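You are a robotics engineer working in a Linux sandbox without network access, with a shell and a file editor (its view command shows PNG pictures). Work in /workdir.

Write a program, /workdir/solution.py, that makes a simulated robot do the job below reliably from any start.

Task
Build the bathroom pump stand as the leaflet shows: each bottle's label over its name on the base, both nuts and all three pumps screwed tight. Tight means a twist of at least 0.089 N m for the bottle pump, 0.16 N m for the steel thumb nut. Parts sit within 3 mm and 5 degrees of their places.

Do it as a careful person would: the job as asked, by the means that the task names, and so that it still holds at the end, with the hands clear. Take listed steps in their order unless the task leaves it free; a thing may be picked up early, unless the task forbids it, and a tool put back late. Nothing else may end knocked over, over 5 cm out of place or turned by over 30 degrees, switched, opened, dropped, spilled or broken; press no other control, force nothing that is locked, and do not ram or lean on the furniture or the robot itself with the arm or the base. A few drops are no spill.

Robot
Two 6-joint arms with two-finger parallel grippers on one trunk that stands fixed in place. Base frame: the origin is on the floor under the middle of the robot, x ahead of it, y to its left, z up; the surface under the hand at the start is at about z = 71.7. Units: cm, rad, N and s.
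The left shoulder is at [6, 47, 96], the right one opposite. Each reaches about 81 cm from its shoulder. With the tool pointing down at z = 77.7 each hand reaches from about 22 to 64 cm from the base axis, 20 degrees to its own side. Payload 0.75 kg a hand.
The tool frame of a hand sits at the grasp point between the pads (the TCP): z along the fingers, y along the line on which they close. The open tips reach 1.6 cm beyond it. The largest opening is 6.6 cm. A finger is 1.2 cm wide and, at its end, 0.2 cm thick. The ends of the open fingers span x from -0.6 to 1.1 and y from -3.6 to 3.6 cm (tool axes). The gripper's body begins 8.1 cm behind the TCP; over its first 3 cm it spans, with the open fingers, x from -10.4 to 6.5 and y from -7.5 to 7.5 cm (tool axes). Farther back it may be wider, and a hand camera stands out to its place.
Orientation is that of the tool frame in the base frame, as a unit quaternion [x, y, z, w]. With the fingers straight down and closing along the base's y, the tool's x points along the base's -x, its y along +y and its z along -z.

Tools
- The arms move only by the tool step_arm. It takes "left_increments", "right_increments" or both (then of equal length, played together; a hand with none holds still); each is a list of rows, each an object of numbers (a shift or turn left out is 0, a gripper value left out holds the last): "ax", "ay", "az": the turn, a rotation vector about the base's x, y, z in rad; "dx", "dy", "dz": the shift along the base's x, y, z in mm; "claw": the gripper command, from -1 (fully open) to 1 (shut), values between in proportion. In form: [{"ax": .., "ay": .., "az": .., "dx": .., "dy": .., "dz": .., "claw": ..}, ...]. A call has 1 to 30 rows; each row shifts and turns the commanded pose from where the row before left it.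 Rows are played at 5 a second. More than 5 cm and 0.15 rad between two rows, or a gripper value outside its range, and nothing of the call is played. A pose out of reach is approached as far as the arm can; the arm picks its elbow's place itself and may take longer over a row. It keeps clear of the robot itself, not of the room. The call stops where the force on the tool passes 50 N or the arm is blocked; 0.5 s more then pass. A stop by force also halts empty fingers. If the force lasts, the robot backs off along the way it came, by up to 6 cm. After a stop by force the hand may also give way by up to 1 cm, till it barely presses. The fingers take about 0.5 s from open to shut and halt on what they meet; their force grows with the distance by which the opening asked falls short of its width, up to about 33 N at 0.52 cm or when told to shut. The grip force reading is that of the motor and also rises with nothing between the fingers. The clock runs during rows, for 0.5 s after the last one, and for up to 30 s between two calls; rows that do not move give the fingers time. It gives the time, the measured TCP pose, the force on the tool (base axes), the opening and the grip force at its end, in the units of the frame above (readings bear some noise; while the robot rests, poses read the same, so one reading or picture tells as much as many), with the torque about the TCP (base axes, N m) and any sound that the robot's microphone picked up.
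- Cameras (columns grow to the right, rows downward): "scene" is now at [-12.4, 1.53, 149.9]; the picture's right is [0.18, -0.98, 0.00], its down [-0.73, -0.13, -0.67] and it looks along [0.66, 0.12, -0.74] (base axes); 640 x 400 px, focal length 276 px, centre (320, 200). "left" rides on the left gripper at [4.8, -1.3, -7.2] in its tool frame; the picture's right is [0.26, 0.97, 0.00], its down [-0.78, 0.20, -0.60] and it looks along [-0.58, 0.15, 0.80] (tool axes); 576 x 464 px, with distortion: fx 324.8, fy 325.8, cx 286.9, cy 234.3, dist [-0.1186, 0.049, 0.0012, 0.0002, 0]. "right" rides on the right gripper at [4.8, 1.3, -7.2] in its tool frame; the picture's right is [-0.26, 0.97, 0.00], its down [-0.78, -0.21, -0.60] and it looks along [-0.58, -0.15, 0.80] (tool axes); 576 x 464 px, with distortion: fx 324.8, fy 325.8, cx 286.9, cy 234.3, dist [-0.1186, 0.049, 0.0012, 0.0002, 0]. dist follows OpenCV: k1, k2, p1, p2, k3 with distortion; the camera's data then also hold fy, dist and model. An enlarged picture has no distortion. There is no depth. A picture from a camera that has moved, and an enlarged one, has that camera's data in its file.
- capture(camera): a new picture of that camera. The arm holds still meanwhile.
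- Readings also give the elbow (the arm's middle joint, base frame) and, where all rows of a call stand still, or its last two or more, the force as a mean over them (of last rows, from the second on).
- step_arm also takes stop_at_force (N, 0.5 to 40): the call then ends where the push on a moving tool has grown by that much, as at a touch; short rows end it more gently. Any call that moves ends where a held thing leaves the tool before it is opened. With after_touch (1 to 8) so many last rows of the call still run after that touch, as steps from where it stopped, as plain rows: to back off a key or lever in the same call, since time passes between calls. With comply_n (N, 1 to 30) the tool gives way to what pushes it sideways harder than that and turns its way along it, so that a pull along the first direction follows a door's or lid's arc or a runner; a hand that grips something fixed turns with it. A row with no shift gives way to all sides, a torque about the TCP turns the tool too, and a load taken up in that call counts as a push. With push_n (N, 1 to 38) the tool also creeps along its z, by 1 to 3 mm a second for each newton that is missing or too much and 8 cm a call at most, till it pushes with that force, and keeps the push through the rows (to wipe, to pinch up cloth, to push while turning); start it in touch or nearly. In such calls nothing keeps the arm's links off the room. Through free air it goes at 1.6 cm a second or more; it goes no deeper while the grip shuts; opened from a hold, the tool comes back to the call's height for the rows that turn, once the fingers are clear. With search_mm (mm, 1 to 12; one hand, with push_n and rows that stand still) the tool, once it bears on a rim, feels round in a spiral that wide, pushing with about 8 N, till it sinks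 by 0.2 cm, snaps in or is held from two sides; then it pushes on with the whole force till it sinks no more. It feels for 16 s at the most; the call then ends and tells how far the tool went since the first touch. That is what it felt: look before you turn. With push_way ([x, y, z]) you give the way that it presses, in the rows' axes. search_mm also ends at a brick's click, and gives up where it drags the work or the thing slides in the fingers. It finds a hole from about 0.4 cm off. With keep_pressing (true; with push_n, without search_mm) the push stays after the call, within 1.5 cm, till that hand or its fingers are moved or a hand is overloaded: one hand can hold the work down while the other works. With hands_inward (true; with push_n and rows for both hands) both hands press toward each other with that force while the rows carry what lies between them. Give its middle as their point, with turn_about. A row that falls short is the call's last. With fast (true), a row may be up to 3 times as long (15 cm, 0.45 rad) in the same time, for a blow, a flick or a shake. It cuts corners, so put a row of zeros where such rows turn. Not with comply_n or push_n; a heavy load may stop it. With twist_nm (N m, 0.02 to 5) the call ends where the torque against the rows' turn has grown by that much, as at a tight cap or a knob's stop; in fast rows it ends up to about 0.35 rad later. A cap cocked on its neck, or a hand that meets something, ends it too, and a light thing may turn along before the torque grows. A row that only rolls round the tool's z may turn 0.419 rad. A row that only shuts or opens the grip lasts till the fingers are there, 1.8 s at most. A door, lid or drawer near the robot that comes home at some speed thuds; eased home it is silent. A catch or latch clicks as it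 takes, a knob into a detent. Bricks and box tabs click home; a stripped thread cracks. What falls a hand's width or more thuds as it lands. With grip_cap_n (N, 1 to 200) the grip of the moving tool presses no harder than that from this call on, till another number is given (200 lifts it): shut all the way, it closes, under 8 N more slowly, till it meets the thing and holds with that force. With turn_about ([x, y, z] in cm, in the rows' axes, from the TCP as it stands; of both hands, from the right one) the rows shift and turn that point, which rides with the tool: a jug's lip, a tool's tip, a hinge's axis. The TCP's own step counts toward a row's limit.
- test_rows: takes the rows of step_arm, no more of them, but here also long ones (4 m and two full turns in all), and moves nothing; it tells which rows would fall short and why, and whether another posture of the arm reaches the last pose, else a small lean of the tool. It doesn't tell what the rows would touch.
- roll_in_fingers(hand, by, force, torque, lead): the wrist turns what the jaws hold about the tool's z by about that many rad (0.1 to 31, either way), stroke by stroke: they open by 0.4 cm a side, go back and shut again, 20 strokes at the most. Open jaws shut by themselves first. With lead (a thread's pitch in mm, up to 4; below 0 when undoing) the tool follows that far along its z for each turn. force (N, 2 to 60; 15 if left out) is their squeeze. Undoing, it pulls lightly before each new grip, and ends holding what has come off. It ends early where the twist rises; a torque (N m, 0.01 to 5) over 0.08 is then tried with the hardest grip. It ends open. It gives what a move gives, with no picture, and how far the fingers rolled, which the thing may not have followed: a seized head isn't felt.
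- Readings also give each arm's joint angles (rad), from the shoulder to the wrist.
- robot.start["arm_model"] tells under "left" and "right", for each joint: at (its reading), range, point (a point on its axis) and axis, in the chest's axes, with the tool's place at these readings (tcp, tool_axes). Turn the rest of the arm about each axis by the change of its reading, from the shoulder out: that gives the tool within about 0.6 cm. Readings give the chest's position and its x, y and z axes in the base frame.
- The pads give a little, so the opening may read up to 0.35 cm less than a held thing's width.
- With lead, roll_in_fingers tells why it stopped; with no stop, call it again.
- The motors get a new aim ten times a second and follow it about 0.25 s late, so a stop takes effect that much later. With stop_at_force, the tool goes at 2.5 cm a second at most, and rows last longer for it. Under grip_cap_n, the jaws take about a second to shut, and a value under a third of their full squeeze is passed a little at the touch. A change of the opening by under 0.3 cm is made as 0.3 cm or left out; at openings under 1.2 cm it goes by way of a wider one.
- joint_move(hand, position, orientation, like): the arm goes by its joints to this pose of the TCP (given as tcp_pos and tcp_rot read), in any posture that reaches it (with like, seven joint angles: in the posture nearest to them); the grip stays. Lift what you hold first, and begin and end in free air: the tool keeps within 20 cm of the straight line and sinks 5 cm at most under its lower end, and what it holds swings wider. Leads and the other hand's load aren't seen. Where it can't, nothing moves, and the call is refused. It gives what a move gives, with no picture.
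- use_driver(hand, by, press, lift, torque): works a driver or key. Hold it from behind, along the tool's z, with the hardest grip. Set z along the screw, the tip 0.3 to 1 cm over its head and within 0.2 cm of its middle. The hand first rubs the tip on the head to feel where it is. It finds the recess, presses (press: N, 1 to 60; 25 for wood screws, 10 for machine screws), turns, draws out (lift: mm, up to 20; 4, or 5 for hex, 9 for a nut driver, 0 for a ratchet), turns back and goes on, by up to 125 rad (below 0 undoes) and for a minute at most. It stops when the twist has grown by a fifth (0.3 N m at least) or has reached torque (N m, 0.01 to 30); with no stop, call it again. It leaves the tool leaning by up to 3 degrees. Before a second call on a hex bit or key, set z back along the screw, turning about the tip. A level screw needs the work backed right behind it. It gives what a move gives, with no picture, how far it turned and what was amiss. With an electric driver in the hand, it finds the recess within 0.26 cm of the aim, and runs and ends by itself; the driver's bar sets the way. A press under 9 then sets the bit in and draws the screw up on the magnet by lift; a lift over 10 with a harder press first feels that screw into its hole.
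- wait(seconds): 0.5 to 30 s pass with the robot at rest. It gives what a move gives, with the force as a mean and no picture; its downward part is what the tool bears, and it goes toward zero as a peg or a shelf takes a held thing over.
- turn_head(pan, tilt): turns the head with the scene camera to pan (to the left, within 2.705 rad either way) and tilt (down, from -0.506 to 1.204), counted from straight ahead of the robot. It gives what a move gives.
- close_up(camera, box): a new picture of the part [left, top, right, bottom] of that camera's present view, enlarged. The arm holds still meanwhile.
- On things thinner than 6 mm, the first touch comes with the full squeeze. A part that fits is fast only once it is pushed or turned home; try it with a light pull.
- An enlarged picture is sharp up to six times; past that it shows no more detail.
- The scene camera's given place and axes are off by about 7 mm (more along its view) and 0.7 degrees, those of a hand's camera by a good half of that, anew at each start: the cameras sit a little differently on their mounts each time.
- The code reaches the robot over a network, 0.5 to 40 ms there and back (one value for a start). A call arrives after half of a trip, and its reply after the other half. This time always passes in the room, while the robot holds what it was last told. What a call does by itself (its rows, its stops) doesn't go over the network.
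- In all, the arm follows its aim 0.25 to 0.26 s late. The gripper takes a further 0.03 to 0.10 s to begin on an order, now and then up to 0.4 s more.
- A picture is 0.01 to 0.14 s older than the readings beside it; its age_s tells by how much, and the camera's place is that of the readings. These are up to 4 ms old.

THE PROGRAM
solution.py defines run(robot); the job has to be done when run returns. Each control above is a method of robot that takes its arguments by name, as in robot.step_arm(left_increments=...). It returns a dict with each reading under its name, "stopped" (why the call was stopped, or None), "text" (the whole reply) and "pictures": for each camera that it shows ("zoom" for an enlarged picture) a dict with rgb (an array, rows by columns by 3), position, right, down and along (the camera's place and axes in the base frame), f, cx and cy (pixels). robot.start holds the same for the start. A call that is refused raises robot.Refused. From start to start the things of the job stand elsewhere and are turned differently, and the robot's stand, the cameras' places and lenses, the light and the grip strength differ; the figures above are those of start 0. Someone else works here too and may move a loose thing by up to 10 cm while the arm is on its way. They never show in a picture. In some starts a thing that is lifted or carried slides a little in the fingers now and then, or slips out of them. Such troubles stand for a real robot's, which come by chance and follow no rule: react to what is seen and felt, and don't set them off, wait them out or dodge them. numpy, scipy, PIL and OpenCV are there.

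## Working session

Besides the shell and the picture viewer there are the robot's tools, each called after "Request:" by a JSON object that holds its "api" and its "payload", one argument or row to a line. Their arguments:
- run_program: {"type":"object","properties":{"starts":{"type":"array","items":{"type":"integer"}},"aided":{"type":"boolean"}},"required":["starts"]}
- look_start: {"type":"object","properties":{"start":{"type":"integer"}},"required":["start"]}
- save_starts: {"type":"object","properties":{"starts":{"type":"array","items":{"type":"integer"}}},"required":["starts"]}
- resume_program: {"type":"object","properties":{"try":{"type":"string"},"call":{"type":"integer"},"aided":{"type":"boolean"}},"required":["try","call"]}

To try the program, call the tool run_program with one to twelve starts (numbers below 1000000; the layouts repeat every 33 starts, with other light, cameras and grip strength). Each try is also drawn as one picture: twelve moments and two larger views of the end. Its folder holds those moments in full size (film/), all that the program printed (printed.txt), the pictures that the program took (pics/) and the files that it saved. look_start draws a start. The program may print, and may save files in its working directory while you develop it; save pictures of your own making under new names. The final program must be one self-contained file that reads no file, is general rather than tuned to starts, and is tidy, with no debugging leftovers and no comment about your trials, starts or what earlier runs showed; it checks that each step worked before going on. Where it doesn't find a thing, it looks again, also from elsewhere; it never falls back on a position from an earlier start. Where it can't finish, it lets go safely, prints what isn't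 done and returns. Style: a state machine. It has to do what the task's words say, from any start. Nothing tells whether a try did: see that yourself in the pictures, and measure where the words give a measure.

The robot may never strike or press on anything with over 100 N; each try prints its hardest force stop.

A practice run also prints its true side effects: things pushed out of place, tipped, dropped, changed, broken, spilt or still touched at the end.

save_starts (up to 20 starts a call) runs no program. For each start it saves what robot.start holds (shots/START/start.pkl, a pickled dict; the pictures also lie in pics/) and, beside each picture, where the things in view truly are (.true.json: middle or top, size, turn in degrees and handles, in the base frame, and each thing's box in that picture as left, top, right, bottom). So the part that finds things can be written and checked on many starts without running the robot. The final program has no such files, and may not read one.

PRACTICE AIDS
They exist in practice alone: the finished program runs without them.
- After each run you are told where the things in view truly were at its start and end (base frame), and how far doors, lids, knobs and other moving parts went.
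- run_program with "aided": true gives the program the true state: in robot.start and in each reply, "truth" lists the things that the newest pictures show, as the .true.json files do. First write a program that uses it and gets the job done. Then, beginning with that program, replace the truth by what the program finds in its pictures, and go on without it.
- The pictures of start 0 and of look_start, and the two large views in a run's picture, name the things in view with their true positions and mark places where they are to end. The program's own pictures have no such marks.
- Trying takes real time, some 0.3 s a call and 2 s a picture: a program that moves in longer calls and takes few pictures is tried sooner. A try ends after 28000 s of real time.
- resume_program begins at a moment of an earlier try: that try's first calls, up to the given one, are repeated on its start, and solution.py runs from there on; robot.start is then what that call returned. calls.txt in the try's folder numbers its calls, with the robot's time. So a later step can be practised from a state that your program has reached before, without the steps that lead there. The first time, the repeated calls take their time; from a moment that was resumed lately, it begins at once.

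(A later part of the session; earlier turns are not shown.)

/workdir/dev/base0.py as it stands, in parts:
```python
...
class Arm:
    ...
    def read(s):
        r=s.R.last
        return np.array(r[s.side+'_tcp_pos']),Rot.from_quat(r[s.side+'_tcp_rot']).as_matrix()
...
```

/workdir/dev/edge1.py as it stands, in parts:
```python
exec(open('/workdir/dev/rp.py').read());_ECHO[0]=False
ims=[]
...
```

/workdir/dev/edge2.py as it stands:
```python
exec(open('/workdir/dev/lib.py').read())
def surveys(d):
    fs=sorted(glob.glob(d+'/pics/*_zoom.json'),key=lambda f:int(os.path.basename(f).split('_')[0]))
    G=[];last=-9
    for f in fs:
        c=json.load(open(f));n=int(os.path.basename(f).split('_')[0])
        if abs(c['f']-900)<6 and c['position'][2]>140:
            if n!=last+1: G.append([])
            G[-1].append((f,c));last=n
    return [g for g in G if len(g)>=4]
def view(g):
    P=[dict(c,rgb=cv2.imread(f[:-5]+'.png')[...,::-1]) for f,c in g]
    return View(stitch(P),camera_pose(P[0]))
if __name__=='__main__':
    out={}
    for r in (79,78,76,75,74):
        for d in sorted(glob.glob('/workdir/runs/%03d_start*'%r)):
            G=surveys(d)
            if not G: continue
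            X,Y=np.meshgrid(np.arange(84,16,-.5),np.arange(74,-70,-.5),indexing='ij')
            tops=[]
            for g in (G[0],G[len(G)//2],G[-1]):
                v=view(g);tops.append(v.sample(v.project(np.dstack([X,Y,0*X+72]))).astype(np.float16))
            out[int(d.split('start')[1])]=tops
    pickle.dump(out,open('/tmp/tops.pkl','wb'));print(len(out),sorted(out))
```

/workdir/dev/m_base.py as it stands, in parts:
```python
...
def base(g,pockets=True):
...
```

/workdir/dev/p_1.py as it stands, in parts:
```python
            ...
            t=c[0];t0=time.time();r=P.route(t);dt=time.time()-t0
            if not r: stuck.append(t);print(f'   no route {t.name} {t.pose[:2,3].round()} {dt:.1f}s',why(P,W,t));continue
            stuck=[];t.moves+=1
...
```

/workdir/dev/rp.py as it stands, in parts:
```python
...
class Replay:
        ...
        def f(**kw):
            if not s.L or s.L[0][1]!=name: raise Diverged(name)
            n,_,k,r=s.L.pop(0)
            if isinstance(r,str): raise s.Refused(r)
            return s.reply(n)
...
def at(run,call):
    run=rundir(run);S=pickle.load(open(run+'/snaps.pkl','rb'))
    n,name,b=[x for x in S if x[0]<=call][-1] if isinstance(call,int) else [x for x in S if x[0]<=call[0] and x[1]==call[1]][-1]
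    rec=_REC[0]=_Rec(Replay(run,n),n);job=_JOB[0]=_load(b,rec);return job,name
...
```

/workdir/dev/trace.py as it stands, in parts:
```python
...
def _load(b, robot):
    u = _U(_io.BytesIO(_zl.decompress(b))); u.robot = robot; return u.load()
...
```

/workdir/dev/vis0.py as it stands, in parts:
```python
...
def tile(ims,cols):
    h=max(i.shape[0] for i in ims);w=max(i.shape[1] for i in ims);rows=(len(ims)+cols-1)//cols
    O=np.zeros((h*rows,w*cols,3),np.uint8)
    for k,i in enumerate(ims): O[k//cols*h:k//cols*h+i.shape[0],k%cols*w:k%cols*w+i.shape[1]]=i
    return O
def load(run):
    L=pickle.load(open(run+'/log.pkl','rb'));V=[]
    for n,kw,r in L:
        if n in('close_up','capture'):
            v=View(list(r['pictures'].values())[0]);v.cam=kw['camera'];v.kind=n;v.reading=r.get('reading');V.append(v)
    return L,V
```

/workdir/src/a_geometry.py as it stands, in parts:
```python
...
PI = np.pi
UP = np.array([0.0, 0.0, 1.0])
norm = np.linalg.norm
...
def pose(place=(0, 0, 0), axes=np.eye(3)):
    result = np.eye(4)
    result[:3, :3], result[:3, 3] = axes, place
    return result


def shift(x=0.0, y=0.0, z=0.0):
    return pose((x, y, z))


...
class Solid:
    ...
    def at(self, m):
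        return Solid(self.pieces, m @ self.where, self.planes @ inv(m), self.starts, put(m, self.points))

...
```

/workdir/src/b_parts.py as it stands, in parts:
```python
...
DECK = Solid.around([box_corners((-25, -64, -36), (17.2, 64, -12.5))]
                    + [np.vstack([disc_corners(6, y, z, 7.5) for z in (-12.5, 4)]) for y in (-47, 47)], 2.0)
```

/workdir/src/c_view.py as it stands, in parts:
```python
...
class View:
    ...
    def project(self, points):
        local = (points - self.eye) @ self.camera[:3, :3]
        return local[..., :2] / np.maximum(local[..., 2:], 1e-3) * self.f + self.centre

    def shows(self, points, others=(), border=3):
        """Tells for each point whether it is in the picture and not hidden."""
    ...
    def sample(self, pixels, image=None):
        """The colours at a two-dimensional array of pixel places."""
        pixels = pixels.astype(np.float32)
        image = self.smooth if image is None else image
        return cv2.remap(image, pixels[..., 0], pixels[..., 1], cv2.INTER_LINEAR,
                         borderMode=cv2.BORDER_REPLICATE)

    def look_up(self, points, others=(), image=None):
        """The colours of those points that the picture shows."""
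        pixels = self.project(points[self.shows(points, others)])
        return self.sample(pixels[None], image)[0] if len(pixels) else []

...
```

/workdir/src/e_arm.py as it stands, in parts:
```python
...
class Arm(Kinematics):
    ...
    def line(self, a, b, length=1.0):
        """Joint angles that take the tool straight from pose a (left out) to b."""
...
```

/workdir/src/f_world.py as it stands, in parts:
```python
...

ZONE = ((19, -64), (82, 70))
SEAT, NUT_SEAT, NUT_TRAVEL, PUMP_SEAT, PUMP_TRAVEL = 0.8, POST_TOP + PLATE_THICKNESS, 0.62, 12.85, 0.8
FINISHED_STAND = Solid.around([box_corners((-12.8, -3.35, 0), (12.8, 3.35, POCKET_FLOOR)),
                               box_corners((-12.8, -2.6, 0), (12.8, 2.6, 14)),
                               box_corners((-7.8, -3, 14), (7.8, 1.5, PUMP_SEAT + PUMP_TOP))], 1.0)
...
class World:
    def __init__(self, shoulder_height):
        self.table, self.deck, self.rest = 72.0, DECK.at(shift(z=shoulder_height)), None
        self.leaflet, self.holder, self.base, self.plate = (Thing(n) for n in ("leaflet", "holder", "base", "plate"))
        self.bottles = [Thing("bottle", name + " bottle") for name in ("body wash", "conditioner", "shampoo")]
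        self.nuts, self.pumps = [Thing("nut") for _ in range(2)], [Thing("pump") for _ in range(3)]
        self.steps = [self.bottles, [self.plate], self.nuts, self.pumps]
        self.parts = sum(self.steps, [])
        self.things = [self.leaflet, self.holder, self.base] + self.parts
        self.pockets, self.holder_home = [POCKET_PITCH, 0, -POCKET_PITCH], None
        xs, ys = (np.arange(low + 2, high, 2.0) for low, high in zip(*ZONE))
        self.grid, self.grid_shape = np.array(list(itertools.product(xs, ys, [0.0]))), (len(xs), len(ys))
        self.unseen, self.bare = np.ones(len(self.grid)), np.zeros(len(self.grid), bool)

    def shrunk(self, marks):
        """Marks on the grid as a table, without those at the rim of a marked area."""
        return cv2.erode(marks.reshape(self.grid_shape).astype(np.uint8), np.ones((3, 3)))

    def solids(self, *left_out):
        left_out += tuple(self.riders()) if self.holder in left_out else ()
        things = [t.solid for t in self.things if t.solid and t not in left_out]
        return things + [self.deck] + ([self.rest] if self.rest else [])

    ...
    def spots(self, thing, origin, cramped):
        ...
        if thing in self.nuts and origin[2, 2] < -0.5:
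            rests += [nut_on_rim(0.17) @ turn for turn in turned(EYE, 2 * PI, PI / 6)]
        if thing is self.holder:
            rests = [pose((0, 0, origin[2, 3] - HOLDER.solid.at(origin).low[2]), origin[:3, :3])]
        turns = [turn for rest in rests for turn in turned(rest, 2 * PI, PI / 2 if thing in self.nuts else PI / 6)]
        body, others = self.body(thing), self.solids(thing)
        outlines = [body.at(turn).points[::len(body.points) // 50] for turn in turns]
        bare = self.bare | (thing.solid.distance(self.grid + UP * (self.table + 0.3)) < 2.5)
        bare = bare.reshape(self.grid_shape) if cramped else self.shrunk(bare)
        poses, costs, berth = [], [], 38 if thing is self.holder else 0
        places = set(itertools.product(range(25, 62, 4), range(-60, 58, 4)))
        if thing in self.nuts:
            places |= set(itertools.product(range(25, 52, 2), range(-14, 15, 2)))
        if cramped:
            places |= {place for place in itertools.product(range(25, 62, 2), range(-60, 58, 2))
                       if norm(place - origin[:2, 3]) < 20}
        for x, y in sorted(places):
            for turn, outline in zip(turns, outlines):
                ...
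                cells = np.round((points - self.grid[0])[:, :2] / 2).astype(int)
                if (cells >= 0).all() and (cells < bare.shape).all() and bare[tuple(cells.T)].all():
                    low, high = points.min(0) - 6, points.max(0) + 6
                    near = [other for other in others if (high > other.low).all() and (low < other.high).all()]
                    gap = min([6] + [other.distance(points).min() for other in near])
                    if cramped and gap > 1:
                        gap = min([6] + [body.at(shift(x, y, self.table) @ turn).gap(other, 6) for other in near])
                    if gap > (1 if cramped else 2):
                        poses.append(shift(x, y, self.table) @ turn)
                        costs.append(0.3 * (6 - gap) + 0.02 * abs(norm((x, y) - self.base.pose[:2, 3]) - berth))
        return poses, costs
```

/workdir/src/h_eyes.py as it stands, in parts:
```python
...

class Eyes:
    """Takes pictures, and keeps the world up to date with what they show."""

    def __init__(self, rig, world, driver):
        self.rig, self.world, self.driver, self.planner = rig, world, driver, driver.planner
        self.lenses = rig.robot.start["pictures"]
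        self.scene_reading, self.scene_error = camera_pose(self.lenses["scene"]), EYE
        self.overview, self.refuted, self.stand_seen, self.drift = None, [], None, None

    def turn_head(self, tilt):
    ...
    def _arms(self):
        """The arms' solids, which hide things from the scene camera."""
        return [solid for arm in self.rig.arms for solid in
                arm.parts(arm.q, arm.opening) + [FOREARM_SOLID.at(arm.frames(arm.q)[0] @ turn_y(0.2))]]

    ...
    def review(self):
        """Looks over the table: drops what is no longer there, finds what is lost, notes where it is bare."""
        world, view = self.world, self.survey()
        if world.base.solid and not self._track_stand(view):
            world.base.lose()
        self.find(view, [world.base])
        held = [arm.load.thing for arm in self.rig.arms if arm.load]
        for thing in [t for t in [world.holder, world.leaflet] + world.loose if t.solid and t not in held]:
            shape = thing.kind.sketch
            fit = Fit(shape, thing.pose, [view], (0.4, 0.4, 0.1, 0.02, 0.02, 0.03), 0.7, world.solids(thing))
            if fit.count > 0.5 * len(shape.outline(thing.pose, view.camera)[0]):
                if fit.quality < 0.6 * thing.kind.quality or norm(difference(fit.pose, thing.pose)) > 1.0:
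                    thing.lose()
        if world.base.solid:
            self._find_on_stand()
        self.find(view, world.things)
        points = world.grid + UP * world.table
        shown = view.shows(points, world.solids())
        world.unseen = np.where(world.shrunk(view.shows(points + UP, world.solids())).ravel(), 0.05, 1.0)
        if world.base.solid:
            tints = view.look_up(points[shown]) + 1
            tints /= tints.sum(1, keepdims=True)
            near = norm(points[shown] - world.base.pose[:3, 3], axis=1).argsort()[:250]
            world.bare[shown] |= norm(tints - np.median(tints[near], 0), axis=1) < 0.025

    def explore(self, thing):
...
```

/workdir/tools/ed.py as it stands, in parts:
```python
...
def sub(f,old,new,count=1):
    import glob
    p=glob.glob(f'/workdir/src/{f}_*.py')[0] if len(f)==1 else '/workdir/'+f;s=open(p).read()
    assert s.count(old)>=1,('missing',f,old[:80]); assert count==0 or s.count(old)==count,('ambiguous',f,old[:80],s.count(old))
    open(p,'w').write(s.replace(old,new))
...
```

View /workdir/v/a.png

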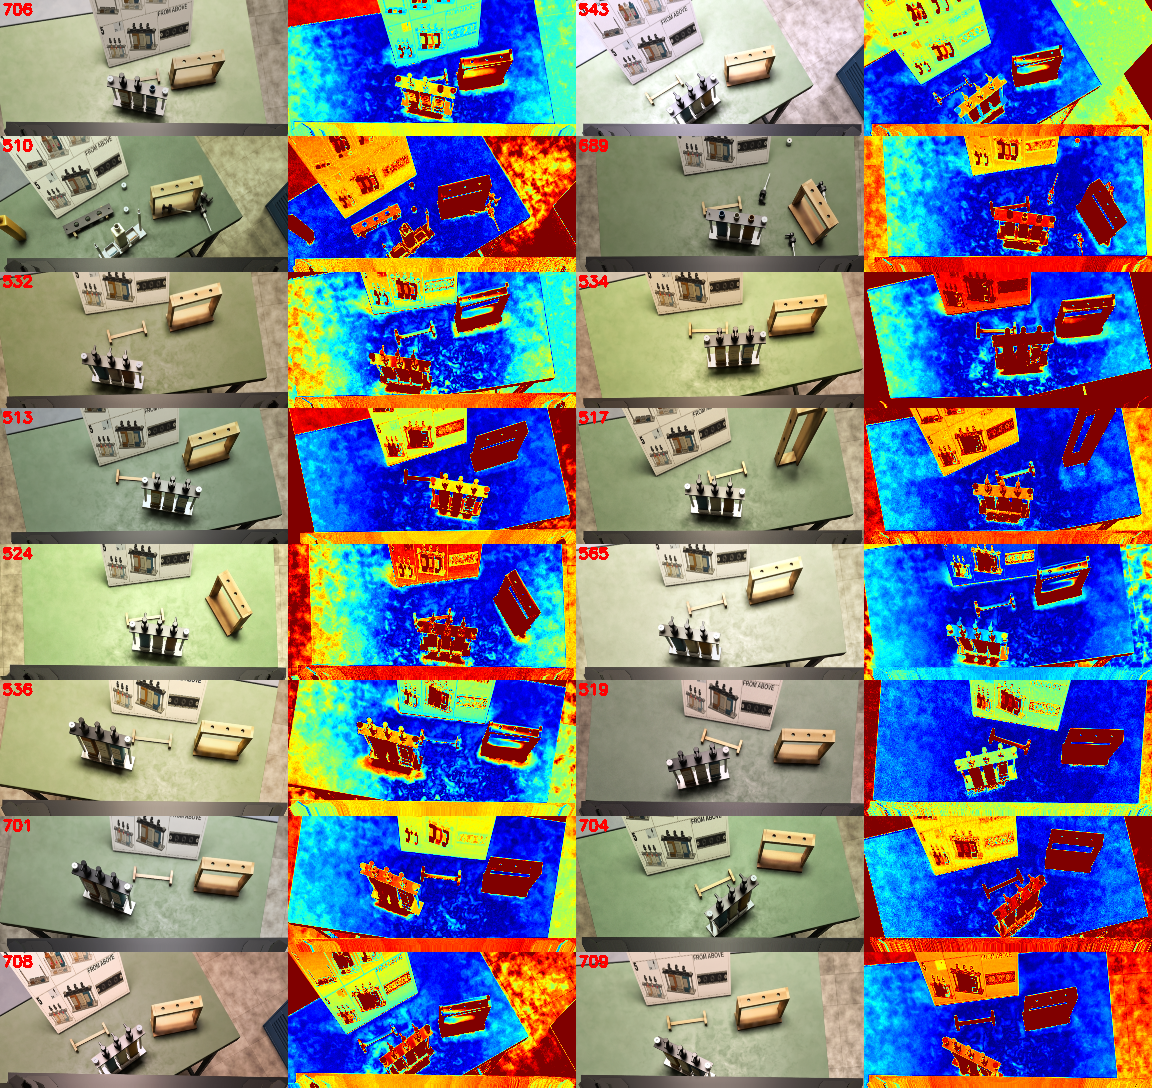

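```bash
cd /workdir; cat > dev/edge4.py <<'E'
__name__='x';exec(open('/workdir/dev/edge2.py').read())
def lines(view,middle,others,thr):
    places = np.dstack(np.meshgrid(*(np.arange(low - 6, high + 6, 0.5) for low, high in zip(*ZONE)), middle[2], indexing="ij"))
    tints = cv2.GaussianBlur(view.sample(view.project(places)), (0, 0), 0.8) + 1
    steps = np.stack(np.gradient(tints / tints.sum(2, keepdims=True), axis=(0, 1)), 3).reshape(-1, 3, 2)
    places=places.reshape(-1,3)
    shown = view.shows(places, others)
    places, steps = (places - middle)[shown, :2], steps[shown]
    steps /= norm(steps, axis=(1, 2), keepdims=True) + EPS
    out=[]
    for angle in np.arange(0, PI, 0.01):
        normal = np.array([np.cos(angle), np.sin(angle)])
        bins = np.round(2 * places @ normal).astype(int) + 300
        strengths = norm([np.bincount(bins, step) for step in (steps @ normal).T], axis=0) / (np.bincount(bins) + 30)
        out+=[(strengths[b],angle,(b-300)/2) for b in np.flatnonzero(strengths>thr)]
    return out
EPS=0.001;ims=[]
for s in map(int,sys.argv[1:]):
    d=sorted(glob.glob('/workdir/runs/0[78]*_start%d'%s))[-1];v=view(surveys(d)[1]);mid=np.array([36,8,72.]);t0=time.time()
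    L=sorted(lines(v,mid,[DECK.at(shift(z=96))],.25),reverse=True);P=[]
    for l in L:
        n=np.array([np.cos(l[1]),np.sin(l[1])])*np.sign(l[2])
        if all(n@p[3]<.97 or abs(abs(l[2])-abs(p[2]))>12 for p in P): P.append((*l,n))
    X,Y=np.meshgrid(np.arange(88,12,-.5),np.arange(76,-70,-.5),indexing='ij');im=v.sample(v.project(np.dstack([X,Y,0*X+72])))[...,::-1].clip(0,255).astype(np.uint8).copy()
    for st,a,r,n in P:
        c=mid[:2]+n*abs(r);t=np.array([-n[1],n[0]]);f=lambda p:(int((76-p[1])*2),int((88-p[0])*2))
        cv2.line(im,f(c-200*t),f(c+200*t),(0,0,255) if st>.4 else (255,0,0),1)
    cv2.putText(im,str(s),(22,14),0,.5,(0,0,255),2);ims.append(im)
    print(s,f'{time.time()-t0:.1f}s',*[f'{p[0]:.2f}@{np.degrees(np.arctan2(p[3][1],p[3][0])):.0f}/{abs(p[2]):.0f}' for p in P])
cv2.imwrite('/workdir/v/a.png',tile(ims,5))
E
python3 dev/edge4.py 706 543 510 689 532 534 513 517 524 565 536 519 701 704 708 709 702 703 705 707 710 711 712 521 554 501 502 503 504 505
```

```text
706 0.6s 0.78@179/13 0.72@-81/64 0.42@100/66 0.42@11/46 0.38@-96/26 0.35@104/8 0.32@121/18 0.31@165/26 0.29@9/12 0.28@-63/12 0.27@115/62 0.26@70/15 0.25@89/5
543 0.6s 0.75@180/14 0.57@-60/48 0.51@30/46 0.46@-148/24 0.46@-64/88 0.44@135/45 0.41@-45/86 0.41@-61/62 0.38@125/28 0.37@151/32 0.33@-75/4 0.31@116/54 0.28@30/24 0.28@105/23 0.27@-135/36 0.27@126/6 0.27@-109/54 0.27@-109/24 0.27@-64/34 0.26@9/18 0.26@-76/67 0.25@-89/8 0.25@-28/64
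510 0.6s 0.65@-177/16 0.57@-57/52 0.55@32/48 0.45@135/45 0.39@-61/64 0.39@154/28 0.37@-148/22 0.37@125/28 0.34@-60/84 0.33@-28/68 0.33@107/21 0.32@168/22 0.31@-75/6 0.31@120/48 0.30@-166/28 0.29@121/14 0.29@57/63 0.28@-84/74 0.28@-119/52 0.26@32/26 0.26@-88/56 0.26@-135/38 0.25@-111/24
689 0.6s 0.84@-180/12 0.76@93/54 0.74@-88/74 0.44@96/15 0.33@-167/25 0.32@-107/17 0.31@107/2 0.30@180/0 0.29@180/0 0.28@8/30 0.28@10/8 0.28@-60/0 0.27@180/0 0.27@70/32 0.27@180/0 0.26@-111/43 0.26@117/19 0.26@-91/30 0.25@32/14 0.25@-59/78 0.25@77/14
532 0.6s 0.79@-179/13 0.68@9/54 0.65@-81/66 0.64@100/62 0.44@104/17 0.40@-96/14 0.38@-159/28 0.36@64/20 0.35@11/31 0.33@27/68 0.33@11/14 0.29@-63/80 0.28@42/14 0.28@116/56 0.28@-136/58 0.27@78/46 0.26@148/12 0.26@131/8 0.26@-46/10 0.25@-49/76 0.25@101/44 0.25@-114/65
534 0.6s 0.72@-76/76 0.69@103/54 0.67@-167/18 0.47@17/56 0.41@-153/34 0.35@178/14 0.35@-136/47 0.32@-108/20 0.32@-57/82 0.31@98/22 0.30@70/0 0.28@-85/20 0.28@5/28 0.28@0/0 0.27@87/66 0.27@-102/8 0.27@113/11 0.27@0/0 0.27@-13/29 0.27@135/24 0.27@97/8 0.26@-1/14 0.26@80/13 0.26@-93/77 0.26@-122/4 0.26@0/0 0.25@45/69 0.25@-70/38 0.25@3/44
513 0.6s 0.74@102/54 0.71@-79/72 0.70@179/14 0.52@-166/22 0.45@105/12 0.39@11/46 0.32@121/9 0.31@15/23 0.31@-97/18 0.30@-55/80 0.29@116/52 0.29@86/65 0.25@-58/12 0.25@135/46
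517 0.6s 0.76@179/14 0.69@-79/70 0.68@101/56 0.45@-108/24 0.43@-166/22 0.41@116/18 0.32@15/54 0.31@-82/16 0.29@136/18 0.28@83/72 0.28@124/31 0.27@165/25 0.27@26/24 0.27@-58/79 0.27@109/31 0.27@117/52 0.26@-99/40 0.26@-123/26 0.26@-152/36 0.25@-60/32
524 0.6s 0.84@179/13 0.75@92/54 0.74@-88/72 0.52@4/53 0.41@95/16 0.35@-107/17 0.34@107/3 0.33@9/6 0.31@-92/29 0.30@18/62 0.30@81/71 0.29@72/30 0.29@6/28 0.28@150/28 0.28@78/13 0.27@106/38 0.27@-50/72 0.27@-169/26 0.27@-7/14 0.26@165/25 0.26@30/12 0.26@123/48 0.26@91/30 0.25@-45/86
565 0.6s 0.68@179/14 0.68@98/62 0.67@8/54 0.46@-82/68 0.36@-99/14 0.36@104/16 0.34@10/30 0.32@-100/38 0.31@11/14 0.29@-49/77 0.29@63/18 0.28@-71/80 0.28@22/64 0.27@179/0 0.27@-4/2 0.27@119/12 0.26@37/2 0.26@89/18
536 0.6s 0.74@179/12 0.64@-100/64 0.63@80/68 0.57@-9/55 0.43@162/24 0.40@-106/24 0.35@114/11 0.33@-18/0 0.32@-50/32 0.32@180/0 0.32@100/4 0.32@135/16 0.32@-7/29 0.31@68/28 0.31@-22/68 0.30@44/50 0.30@-8/13 0.30@-53/88 0.29@180/0 0.29@180/0 0.29@-92/0 0.29@-142/35 0.28@-163/28 0.28@-122/62 0.28@-71/3 0.28@45/80 0.28@-136/55 0.27@83/0 0.27@-166/8 0.27@64/80 0.27@163/0 0.26@-86/75 0.26@180/0 0.26@-91/29 0.25@0/0
519 0.6s 0.82@179/13 0.76@87/60 0.75@-94/72 0.42@-5/56 0.38@-102/26 0.36@108/6 0.35@126/16 0.33@-9/28 0.32@92/12 0.31@165/26 0.29@-76/84 0.28@-169/26 0.28@-108/70 0.27@109/25 0.25@-72/2 0.25@-133/35
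701 0.6s 0.77@-180/13 0.66@-99/64 0.66@80/66 0.56@-11/58 0.43@166/22 0.38@-105/25 0.36@114/10 0.34@93/8 0.31@-169/26 0.29@-5/31 0.29@-72/4 0.28@97/66 0.28@-44/86 0.27@-135/56 0.27@69/27 0.26@153/34 0.26@-75/84 0.26@-91/2
704 0.6s 0.73@104/57 0.70@179/13 0.68@-77/73 0.60@-166/20 0.40@11/49 0.37@113/21 0.35@138/23 0.32@-155/33 0.31@-78/19 0.29@119/54 0.29@164/26 0.29@-56/80 0.28@-103/18 0.27@13/25 0.27@29/61 0.26@-104/72 0.26@65/2
708 0.6s 0.65@-179/14 0.61@-62/50 0.59@30/47 0.42@139/40 0.41@-63/63 0.40@-150/23 0.33@-45/88 0.33@128/23 0.33@166/23 0.33@-64/90 0.32@-76/6 0.32@124/46 0.32@46/59 0.30@125/6 0.28@115/58 0.28@-103/74 0.28@-91/10 0.28@-108/26 0.28@-77/69 0.28@-136/36 0.27@60/61 0.27@11/2 0.27@101/18 0.27@-29/66 0.27@144/25 0.27@30/24 0.26@-163/3 0.26@54/18 0.25@-65/36
709 0.6s 0.75@-85/59 0.66@179/14 0.51@5/47 0.45@136/46 0.37@112/21 0.37@155/31 0.34@135/30 0.31@-91/10 0.31@151/8 0.26@-67/64 0.26@13/20 0.25@-104/33
702 0.6s 0.72@173/14 0.72@84/66 0.57@-97/64 0.44@-5/56 0.41@104/12 0.37@160/26 0.31@-19/68 0.31@135/21 0.30@49/13 0.30@68/71 0.29@83/21 0.28@-117/36 0.28@-89/36 0.27@-6/35 0.27@100/66 0.27@120/32 0.26@-169/12 0.26@-89/14
703 0.6s 0.82@180/14 0.73@89/54 0.69@-90/72 0.49@-1/49 0.41@-103/20 0.35@-77/12 0.32@-96/2 0.31@95/12 0.29@0/0 0.28@117/13 0.27@0/0 0.27@0/0 0.27@77/0 0.27@0/0 0.26@165/26 0.26@0/0 0.26@-14/62 0.26@45/12 0.26@180/0 0.26@14/60 0.25@0/0 0.25@-4/27 0.25@180/0
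705 0.6s 0.74@74/48 0.63@-144/44 0.61@74/71 0.48@179/14 0.42@-130/41 0.37@164/22 0.36@-14/46 0.36@-116/42 0.32@60/76 0.32@134/18 0.30@-100/6 0.30@-97/64 0.29@-166/25 0.29@-91/28 0.29@44/66 0.29@-146/30 0.28@108/25 0.28@96/54 0.26@-97/50 0.25@-30/43
707 0.6s 0.69@-75/64 0.53@-180/14 0.46@-165/24 0.46@15/50 0.34@104/14 0.33@-96/20 0.31@140/26 0.30@-100/76 0.30@-149/38 0.28@-64/78 0.27@-44/70 0.27@-138/56 0.26@-1/37 0.25@-58/12
710 0.6s 0.76@179/12 0.65@-80/64 0.60@101/63 0.45@15/57 0.41@112/19 0.41@-91/12 0.40@135/16 0.34@116/58 0.33@98/31 0.33@-166/21 0.28@14/0 0.28@69/21 0.27@-45/73 0.27@136/46 0.26@165/22 0.26@0/0 0.26@-124/27 0.26@0/0 0.26@-97/72 0.25@-163/1 0.25@14/18 0.25@-136/57
711 0.6s 0.71@103/58 0.69@-180/14 0.68@-78/71 0.46@10/48 0.44@-166/24 0.41@105/14 0.31@120/11 0.29@14/24 0.29@137/46 0.28@117/54 0.27@-92/25 0.27@-59/11 0.25@-64/76
712 0.6s 0.73@-89/66 0.61@91/64 0.61@179/14 0.50@-108/30 0.47@-1/50 0.40@100/10 0.38@-123/34 0.33@-89/32 0.33@-22/62 0.32@135/17 0.30@14/60 0.28@116/12 0.28@7/20 0.28@105/60 0.27@-50/68 0.25@164/0
521 0.6s 0.74@-180/13 0.68@79/56 0.46@-102/74 0.42@-135/49 0.40@-90/4 0.40@166/19 0.39@-14/58 0.39@-111/38 0.35@-149/36 0.34@-169/26 0.34@114/26 0.31@-118/63 0.31@-6/19 0.30@-8/4 0.30@151/32 0.29@115/12 0.29@76/71 0.29@-104/8 0.28@-92/44 0.27@56/74 0.26@104/58 0.25@-68/76
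554 0.6s 0.70@77/54 0.61@179/14 0.49@-135/52 0.45@-91/4 0.44@-16/57 0.42@165/18 0.40@-112/40 0.37@-108/73 0.34@-105/9 0.34@-146/32 0.31@81/73 0.31@-9/3 0.30@124/16 0.28@105/29 0.27@64/81 0.26@-91/46 0.26@81/2 0.26@-122/6 0.26@-92/26 0.25@100/57
501 0.6s 0.74@103/56 0.72@-179/12 0.62@-79/74 0.59@14/57 0.41@-165/19 0.31@-59/82 0.30@135/24 0.30@115/10 0.29@166/24 0.28@100/22 0.28@-154/32 0.27@87/68 0.27@97/8 0.27@-85/20 0.26@-100/25 0.26@-136/44 0.25@-102/8
502 0.6s 0.80@-180/12 0.75@91/64 0.70@-90/64 0.37@112/12 0.34@132/10 0.33@-19/50 0.32@-96/10 0.31@-116/26 0.30@-166/26 0.29@111/62 0.29@72/76 0.27@-147/43 0.26@-79/81 0.26@97/24
503 0.6s 0.77@-179/14 0.65@81/64 0.61@-99/65 0.50@-6/52 0.43@163/25 0.39@-105/25 0.36@114/10 0.33@-45/85 0.32@100/3 0.31@95/66 0.31@48/76 0.31@-6/10 0.31@-5/29 0.29@-46/32 0.28@-138/38 0.28@163/0 0.28@-21/64 0.27@-159/32 0.27@129/26 0.27@-22/44 0.27@-82/80 0.27@46/48 0.26@-59/10 0.25@82/10 0.25@143/5 0.25@66/71 0.25@-136/55 0.25@-84/29 0.25@-65/88
504 0.6s 0.74@-179/14 0.73@-97/64 0.58@-6/54 0.55@83/62 0.39@109/8 0.35@83/19 0.33@135/24 0.30@166/21 0.29@-44/86 0.29@108/22 0.29@141/37 0.29@111/60 0.28@-169/26 0.27@-21/67 0.27@-5/33 0.26@-75/82 0.26@-89/14 0.25@120/36
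505 0.6s 0.81@180/13 0.75@90/52 0.72@-91/76 0.51@1/52 0.37@85/1 0.35@-104/22 0.35@-77/14 0.34@-95/4 0.32@-166/27 0.31@92/65 0.31@0/0 0.30@72/60 0.29@0/0 0.29@-76/84 0.28@-3/29 0.28@109/16 0.27@108/49 0.27@0/0 0.27@0/0 0.27@0/0 0.27@0/0 0.26@-18/44 0.26@-89/29 0.25@84/32
```

View /workdir/v/a.png

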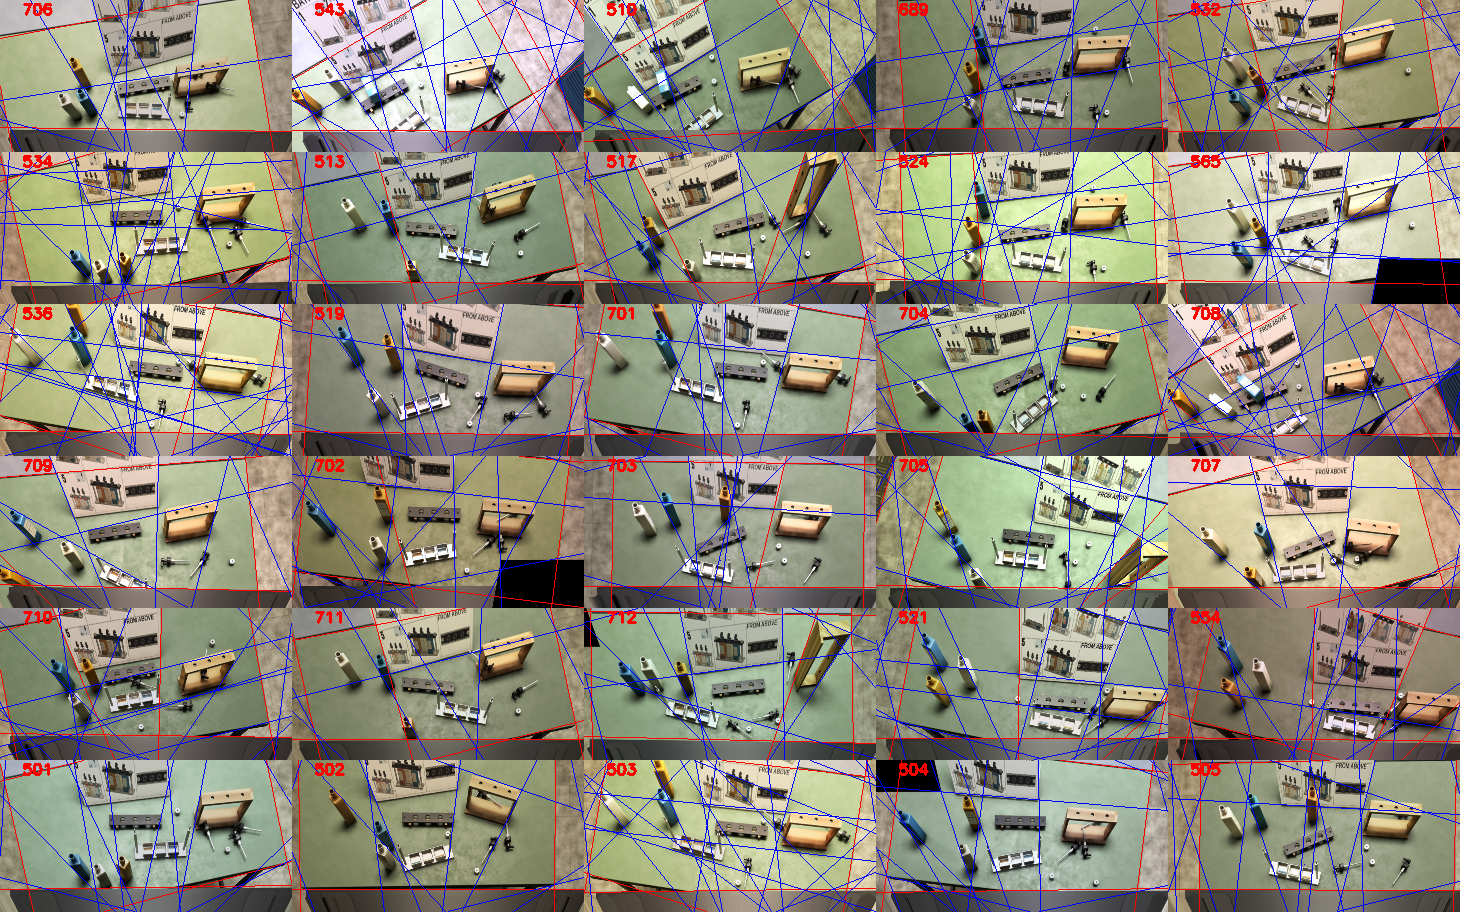

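```bash
cd /workdir; sh tools/bak.sh z0 >/dev/null 2>&1; cat tools/ed.py; sed -n 1,12p src/d_search.py; tail -22 src/d_search.py; python3 - <<'E'
exec(open('/workdir/tools/ed.py').read())
sub('h','''class Eyes:
    """Takes pictures''','''def table_edges(view, inside, height, others):
    """The table's edges that a view shows round these points, each as its outward direction and its offset.

    They are long straight steps in tint, square to each other; the floor may well have the table's colour.
    """
    xs, ys = (np.arange(low - 6, high + 6, 0.5) for low, high in zip(*ZONE))
    places = np.dstack(np.meshgrid(xs, ys, height, indexing="ij"))
    shown = view.shows(places.reshape(-1, 3), others).reshape(len(xs), -1)
    shown = cv2.erode(shown.astype(np.uint8), np.ones((7, 7))) > 0
    colours = cv2.GaussianBlur(view.sample(view.project(places)), (0, 0), 0.8) + 1
    steps = np.stack(np.gradient(colours / colours.sum(2, keepdims=True), axis=(0, 1)), 3)[shown]
    places, steps = places[shown, :2], steps / (norm(steps, axis=(1, 2), keepdims=True) + 0.001)

    def edge(angle):
        outward = np.array([np.cos(angle), np.sin(angle)])
        least = (inside[:, :2] @ outward).max()
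        lines = np.round(2 * (places @ outward - least)).clip(0).astype(int)
        strengths = norm([np.bincount(lines, step) for step in (steps @ outward).T], axis=0) / (np.bincount(lines) + 30)
        return strengths.max(), outward, least + np.argmax(strengths >= max(0.33, 0.7 * strengths.max())) / 2

    frames = ([edge(angle + k * PI / 2) for k in range(4)] for angle in np.arange(0, PI / 2, 0.01))
    best = max(frames, key=lambda frame: sum(strength ** 2 for strength, *_ in frame))
    return [(outward, offset) for strength, outward, offset in best if strength > 0.33]


class Eyes:
    """Takes pictures''')
sub('h','''        points = world.grid + UP * world.table
        shown = view.shows(points, world.solids())
        world.unseen = np.where(world.shrunk(view.shows(points + UP, world.solids())).ravel(), 0.05, 1.0)
        if world.base.solid:
            tints = view.look_up(points[shown]) + 1
            tints /= tints.sum(1, keepdims=True)
            near = norm(points[shown] - world.base.pose[:3, 3], axis=1).argsort()[:250]
            world.bare[shown] |= norm(tints - np.median(tints[near], 0), axis=1) < 0.025
''','''        seen = view.shows(world.grid + UP * (world.table + 1), world.solids())
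        world.unseen = np.where(world.shrunk(seen).ravel(), 0.05, 1.0)
        if world.base.solid:
            self._map_table(view)

    def _map_table(self, view):
        """Notes for each place on the grid whether it is bare, and how far it lies inside the table's edges."""
        world, points = self.world, self.world.grid + UP * self.world.table
        shown = view.shows(points, world.solids())
        tints = view.look_up(points[shown]) + 1
        tints /= tints.sum(1, keepdims=True)
        near = norm(points[shown] - world.base.pose[:3, 3], axis=1).argsort()[:250]
        world.bare[shown] |= norm(tints - np.median(tints[near], 0), axis=1) < 0.025
        if len(world.brinks) < 5:
            large = np.array([t.pose[:3, 3] for t in world.things if t.solid and t not in world.nuts + world.pumps])
            edges = table_edges(view, large, world.table, world.solids())
            brinks = [offset - points[:, :2] @ outward for outward, offset in edges]
            world.brinks.append(np.min(brinks + [np.full(len(points), SAFE_BRINK)], 0))
''')
sub('f','''ZONE = ((19, -64), (82, 70))
''','''ZONE = ((19, -64), (82, 70))
# How far from the table's edge a thing is put down at least, and from where on it can't roll off.
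LEAST_BRINK, SAFE_BRINK = 3.0, 9.0
''')
sub('f','''        self.unseen, self.bare = np.ones(len(self.grid)), np.zeros(len(self.grid), bool)
''','''        self.unseen, self.bare, self.brinks = np.ones(len(self.grid)), np.zeros(len(self.grid), bool), []
''')
sub('f','''        bare = bare.reshape(self.grid_shape) if cramped else self.shrunk(bare)
''','''        brinks = np.median(self.brinks, 0).reshape(self.grid_shape)
        bare = (bare.reshape(self.grid_shape) if cramped else self.shrunk(bare)) & (brinks > LEAST_BRINK - 2 * cramped)
''')
sub('f','''                        poses.append(shift(x, y, self.table) @ turn)
                        costs.append(0.3 * (6 - gap) + 0.02 * abs(norm((x, y) - self.base.pose[:2, 3]) - berth))
''','''                        poses.append(shift(x, y, self.table) @ turn)
                        costs.append(0.3 * (6 - gap) + 0.2 * (SAFE_BRINK - brinks[tuple(cells.T)].min())
                                     + 0.02 * abs(norm((x, y) - self.base.pose[:2, 3]) - berth))
''')
E
cat > dev/edge5.py <<'E'
exec(open('/workdir/dev/rp.py').read());_ECHO[0]=False
import json
_s=open('/workdir/dev/edge2.py').read();exec(_s[_s.index('def surveys'):_s.index('if __name__')])
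ims=[];B={}
for r in map(int,sys.argv[1:]):
  for d in sorted(glob.glob('/workdir/runs/%03d_start*'%r)):
    S=pickle.load(open(d+'/snaps.pkl','rb'));G=surveys(d);s=int(d.split('start')[1])
    after=[b for a,b in zip(S,S[1:]) if a[1]=='REVIEW'];out=[];B[s]=[]
    for k,(x,g) in enumerate(zip(after[:5],G[1:])):
        job=_load(x[2],None);W=job.world;v=view(g);v.camera=job.eyes.scene_reading@job.eyes.scene_error;v.screens=job.eyes._arms();t0=time.time()
        large=np.array([t.pose[:3,3] for t in W.things if t.solid and t not in W.nuts+W.pumps]);E=table_edges(v,large,W.table,W.solids());dt=time.time()-t0
        W.brinks=[];job.eyes._map_table(v);B[s]+=W.brinks
        if k==0:
            X,Y=np.meshgrid(np.arange(88,12,-.5),np.arange(76,-70,-.5),indexing='ij');im=v.sample(v.project(np.dstack([X,Y,0*X+W.table])))[...,::-1].clip(0,255).astype(np.uint8).copy()
        for n,o in E:
            c=n*o;t=np.array([-n[1],n[0]]);f=lambda p:(int((76-p[1])*2),int((88-p[0])*2));cv2.line(im,f(c-200*t),f(c+200*t),(0,0,255),1)
        out.append(len(E))
    cv2.putText(im,str(s),(22,14),0,.5,(0,0,255),2);ims.append(im);print(s,out,f'{dt:.1f}s',flush=True)
cv2.imwrite('/workdir/v/e%s.png'%sys.argv[1],tile(ims,4));pickle.dump(B,open('/tmp/brinks%s.pkl'%sys.argv[1],'wb'))
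E
(timeout 550 python3 dev/edge5.py 78 > /tmp/e78.txt 2>&1 &  timeout 550 python3 dev/edge5.py 75 > /tmp/e75.txt 2>&1; wait); cat /tmp/e78.txt /tmp/e75.txt; python3 -c "
import cv2,numpy as np;cv2.imwrite('v/a.png',np.vstack([cv2.imread('v/e78.png'),cv2.imread('v/e75.png')]))"
```

```text
import re
def sub(f,old,new,count=1):
    import glob
    p=glob.glob(f'/workdir/src/{f}_*.py')[0] if len(f)==1 else '/workdir/'+f;s=open(p).read()
    assert s.count(old)>=1,('missing',f,old[:80]); assert count==0 or s.count(old)==count,('ambiguous',f,old[:80],s.count(old))
    open(p,'w').write(s.replace(old,new))
def setdef(f,name,new):
    """replaces def/class `name` (any indentation) up to the next thing of the same or lower indentation"""
    import glob
    p=glob.glob(f'/workdir/src/{f}_*.py')[0];L=open(p).read().split('\n')
    hits=[i for i,l in enumerate(L) if re.match(r'\s*(def|class) '+name+r'\b',l)];assert len(hits)==1,(name,hits);i=hits[0];ind=len(L[i])-len(L[i].lstrip())
    j=i+1
    while j<len(L) and (not L[j].strip() or len(L[j])-len(L[j].lstrip())>ind): j+=1
    while not L[j-1].strip(): j-=1
    new=new.strip('\n').split('\n') if new.strip() else []
    if not new: j+=1+(ind==0)
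    open(p,'w').write('\n'.join(L[:i]+new+L[j:]))


class Chart:
    """A view's edges and dark places, laid onto level planes over the table."""

    CELL, LEVEL, STRONG, WAYS, MARGIN = 0.4, 1.2, 55, 28, 70
    DARK, PALE, HIDDEN = 1 << 28, 1 << 29, 1 << 30

    def __init__(self, view, zone, table, others=()):
        self.view, self.table = view, table
        self.solids = view.screens + list(others)
        self.corner = np.array([zone[0][0], zone[1][1]])
    strip = 0.6 * (chart.view.eye[2] - chart.table) / chart.CELL
    bounds = np.linspace(0, chart.rows, int(chart.rows / strip) + 2).astype(int)
    for first, last in zip(bounds, bounds[1:]):
        for index, rest in enumerate(rests):
            score = sum(c.score(shape, rest, first, last) for c in charts) / len(charts)
            which[first:last][score > best[first:last]] = index
            best[first:last] = np.maximum(best[first:last], score)
    for c in charts:
        c.answers.clear()
    result = []
    for _ in range(count):
        row, column = np.unravel_index(best.argmax(), best.shape)
        if best[row, column] < 0.4:
            break
        result.append((best[row, column], pose(chart.place(row, column)) @ rests[which[row, column]]))
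        best[max(row - 3, 0):row + 4, max(column - 3, 0):column + 4] = 0
    return result


def turned(rest, span, step):
    """A resting pose turned about the vertical through a span of angles."""
    return [turn_z(yaw) @ rest for yaw in np.linspace(0, span, int(span / step + 0.5), endpoint=False)]
508 [3, 3, 1, 1, 1] 1.5s
532 [4, 4, 2, 3, 2] 1.4s
534 [4, 3, 3, 3, 3] 1.6s
535 [3, 2, 2, 2, 3] 1.1s
536 [4, 3, 3, 3, 4] 1.9s
541 [3, 3, 1, 1, 1] 1.1s
553 [2, 2, 2, 1, 1] 1.6s
554 [4, 2, 4, 4, 2] 1.6s
565 [3, 4, 2, 3, 2] 1.3s
574 [3, 3, 3, 3, 3] 1.8s
656 [3, 3, 3, 3, 3] 1.4s
689 [4, 3, 3, 3, 3] 1.1s
510 [3, 3, 3, 3, 2] 1.6s
513 [4, 2, 4, 4, 4] 1.6s
514 [3, 3, 3, 2, 3] 1.8s
515 [3, 1, 2, 3, 1] 1.1s
516 [4, 4, 4, 2, 2] 1.7s
517 [4, 4, 4, 2, 3] 1.8s
518 [3, 3, 2, 2, 1] 0.8s
519 [3, 3, 4, 3, 4] 1.6s
520 [3, 3, 3, 2, 2] 1.4s
521 [4, 3, 4, 4, 3] 1.3s
543 [3, 3, 3, 3, 2] 1.6s
576 [3, 3, 3, 3, 3] 2.1s
```

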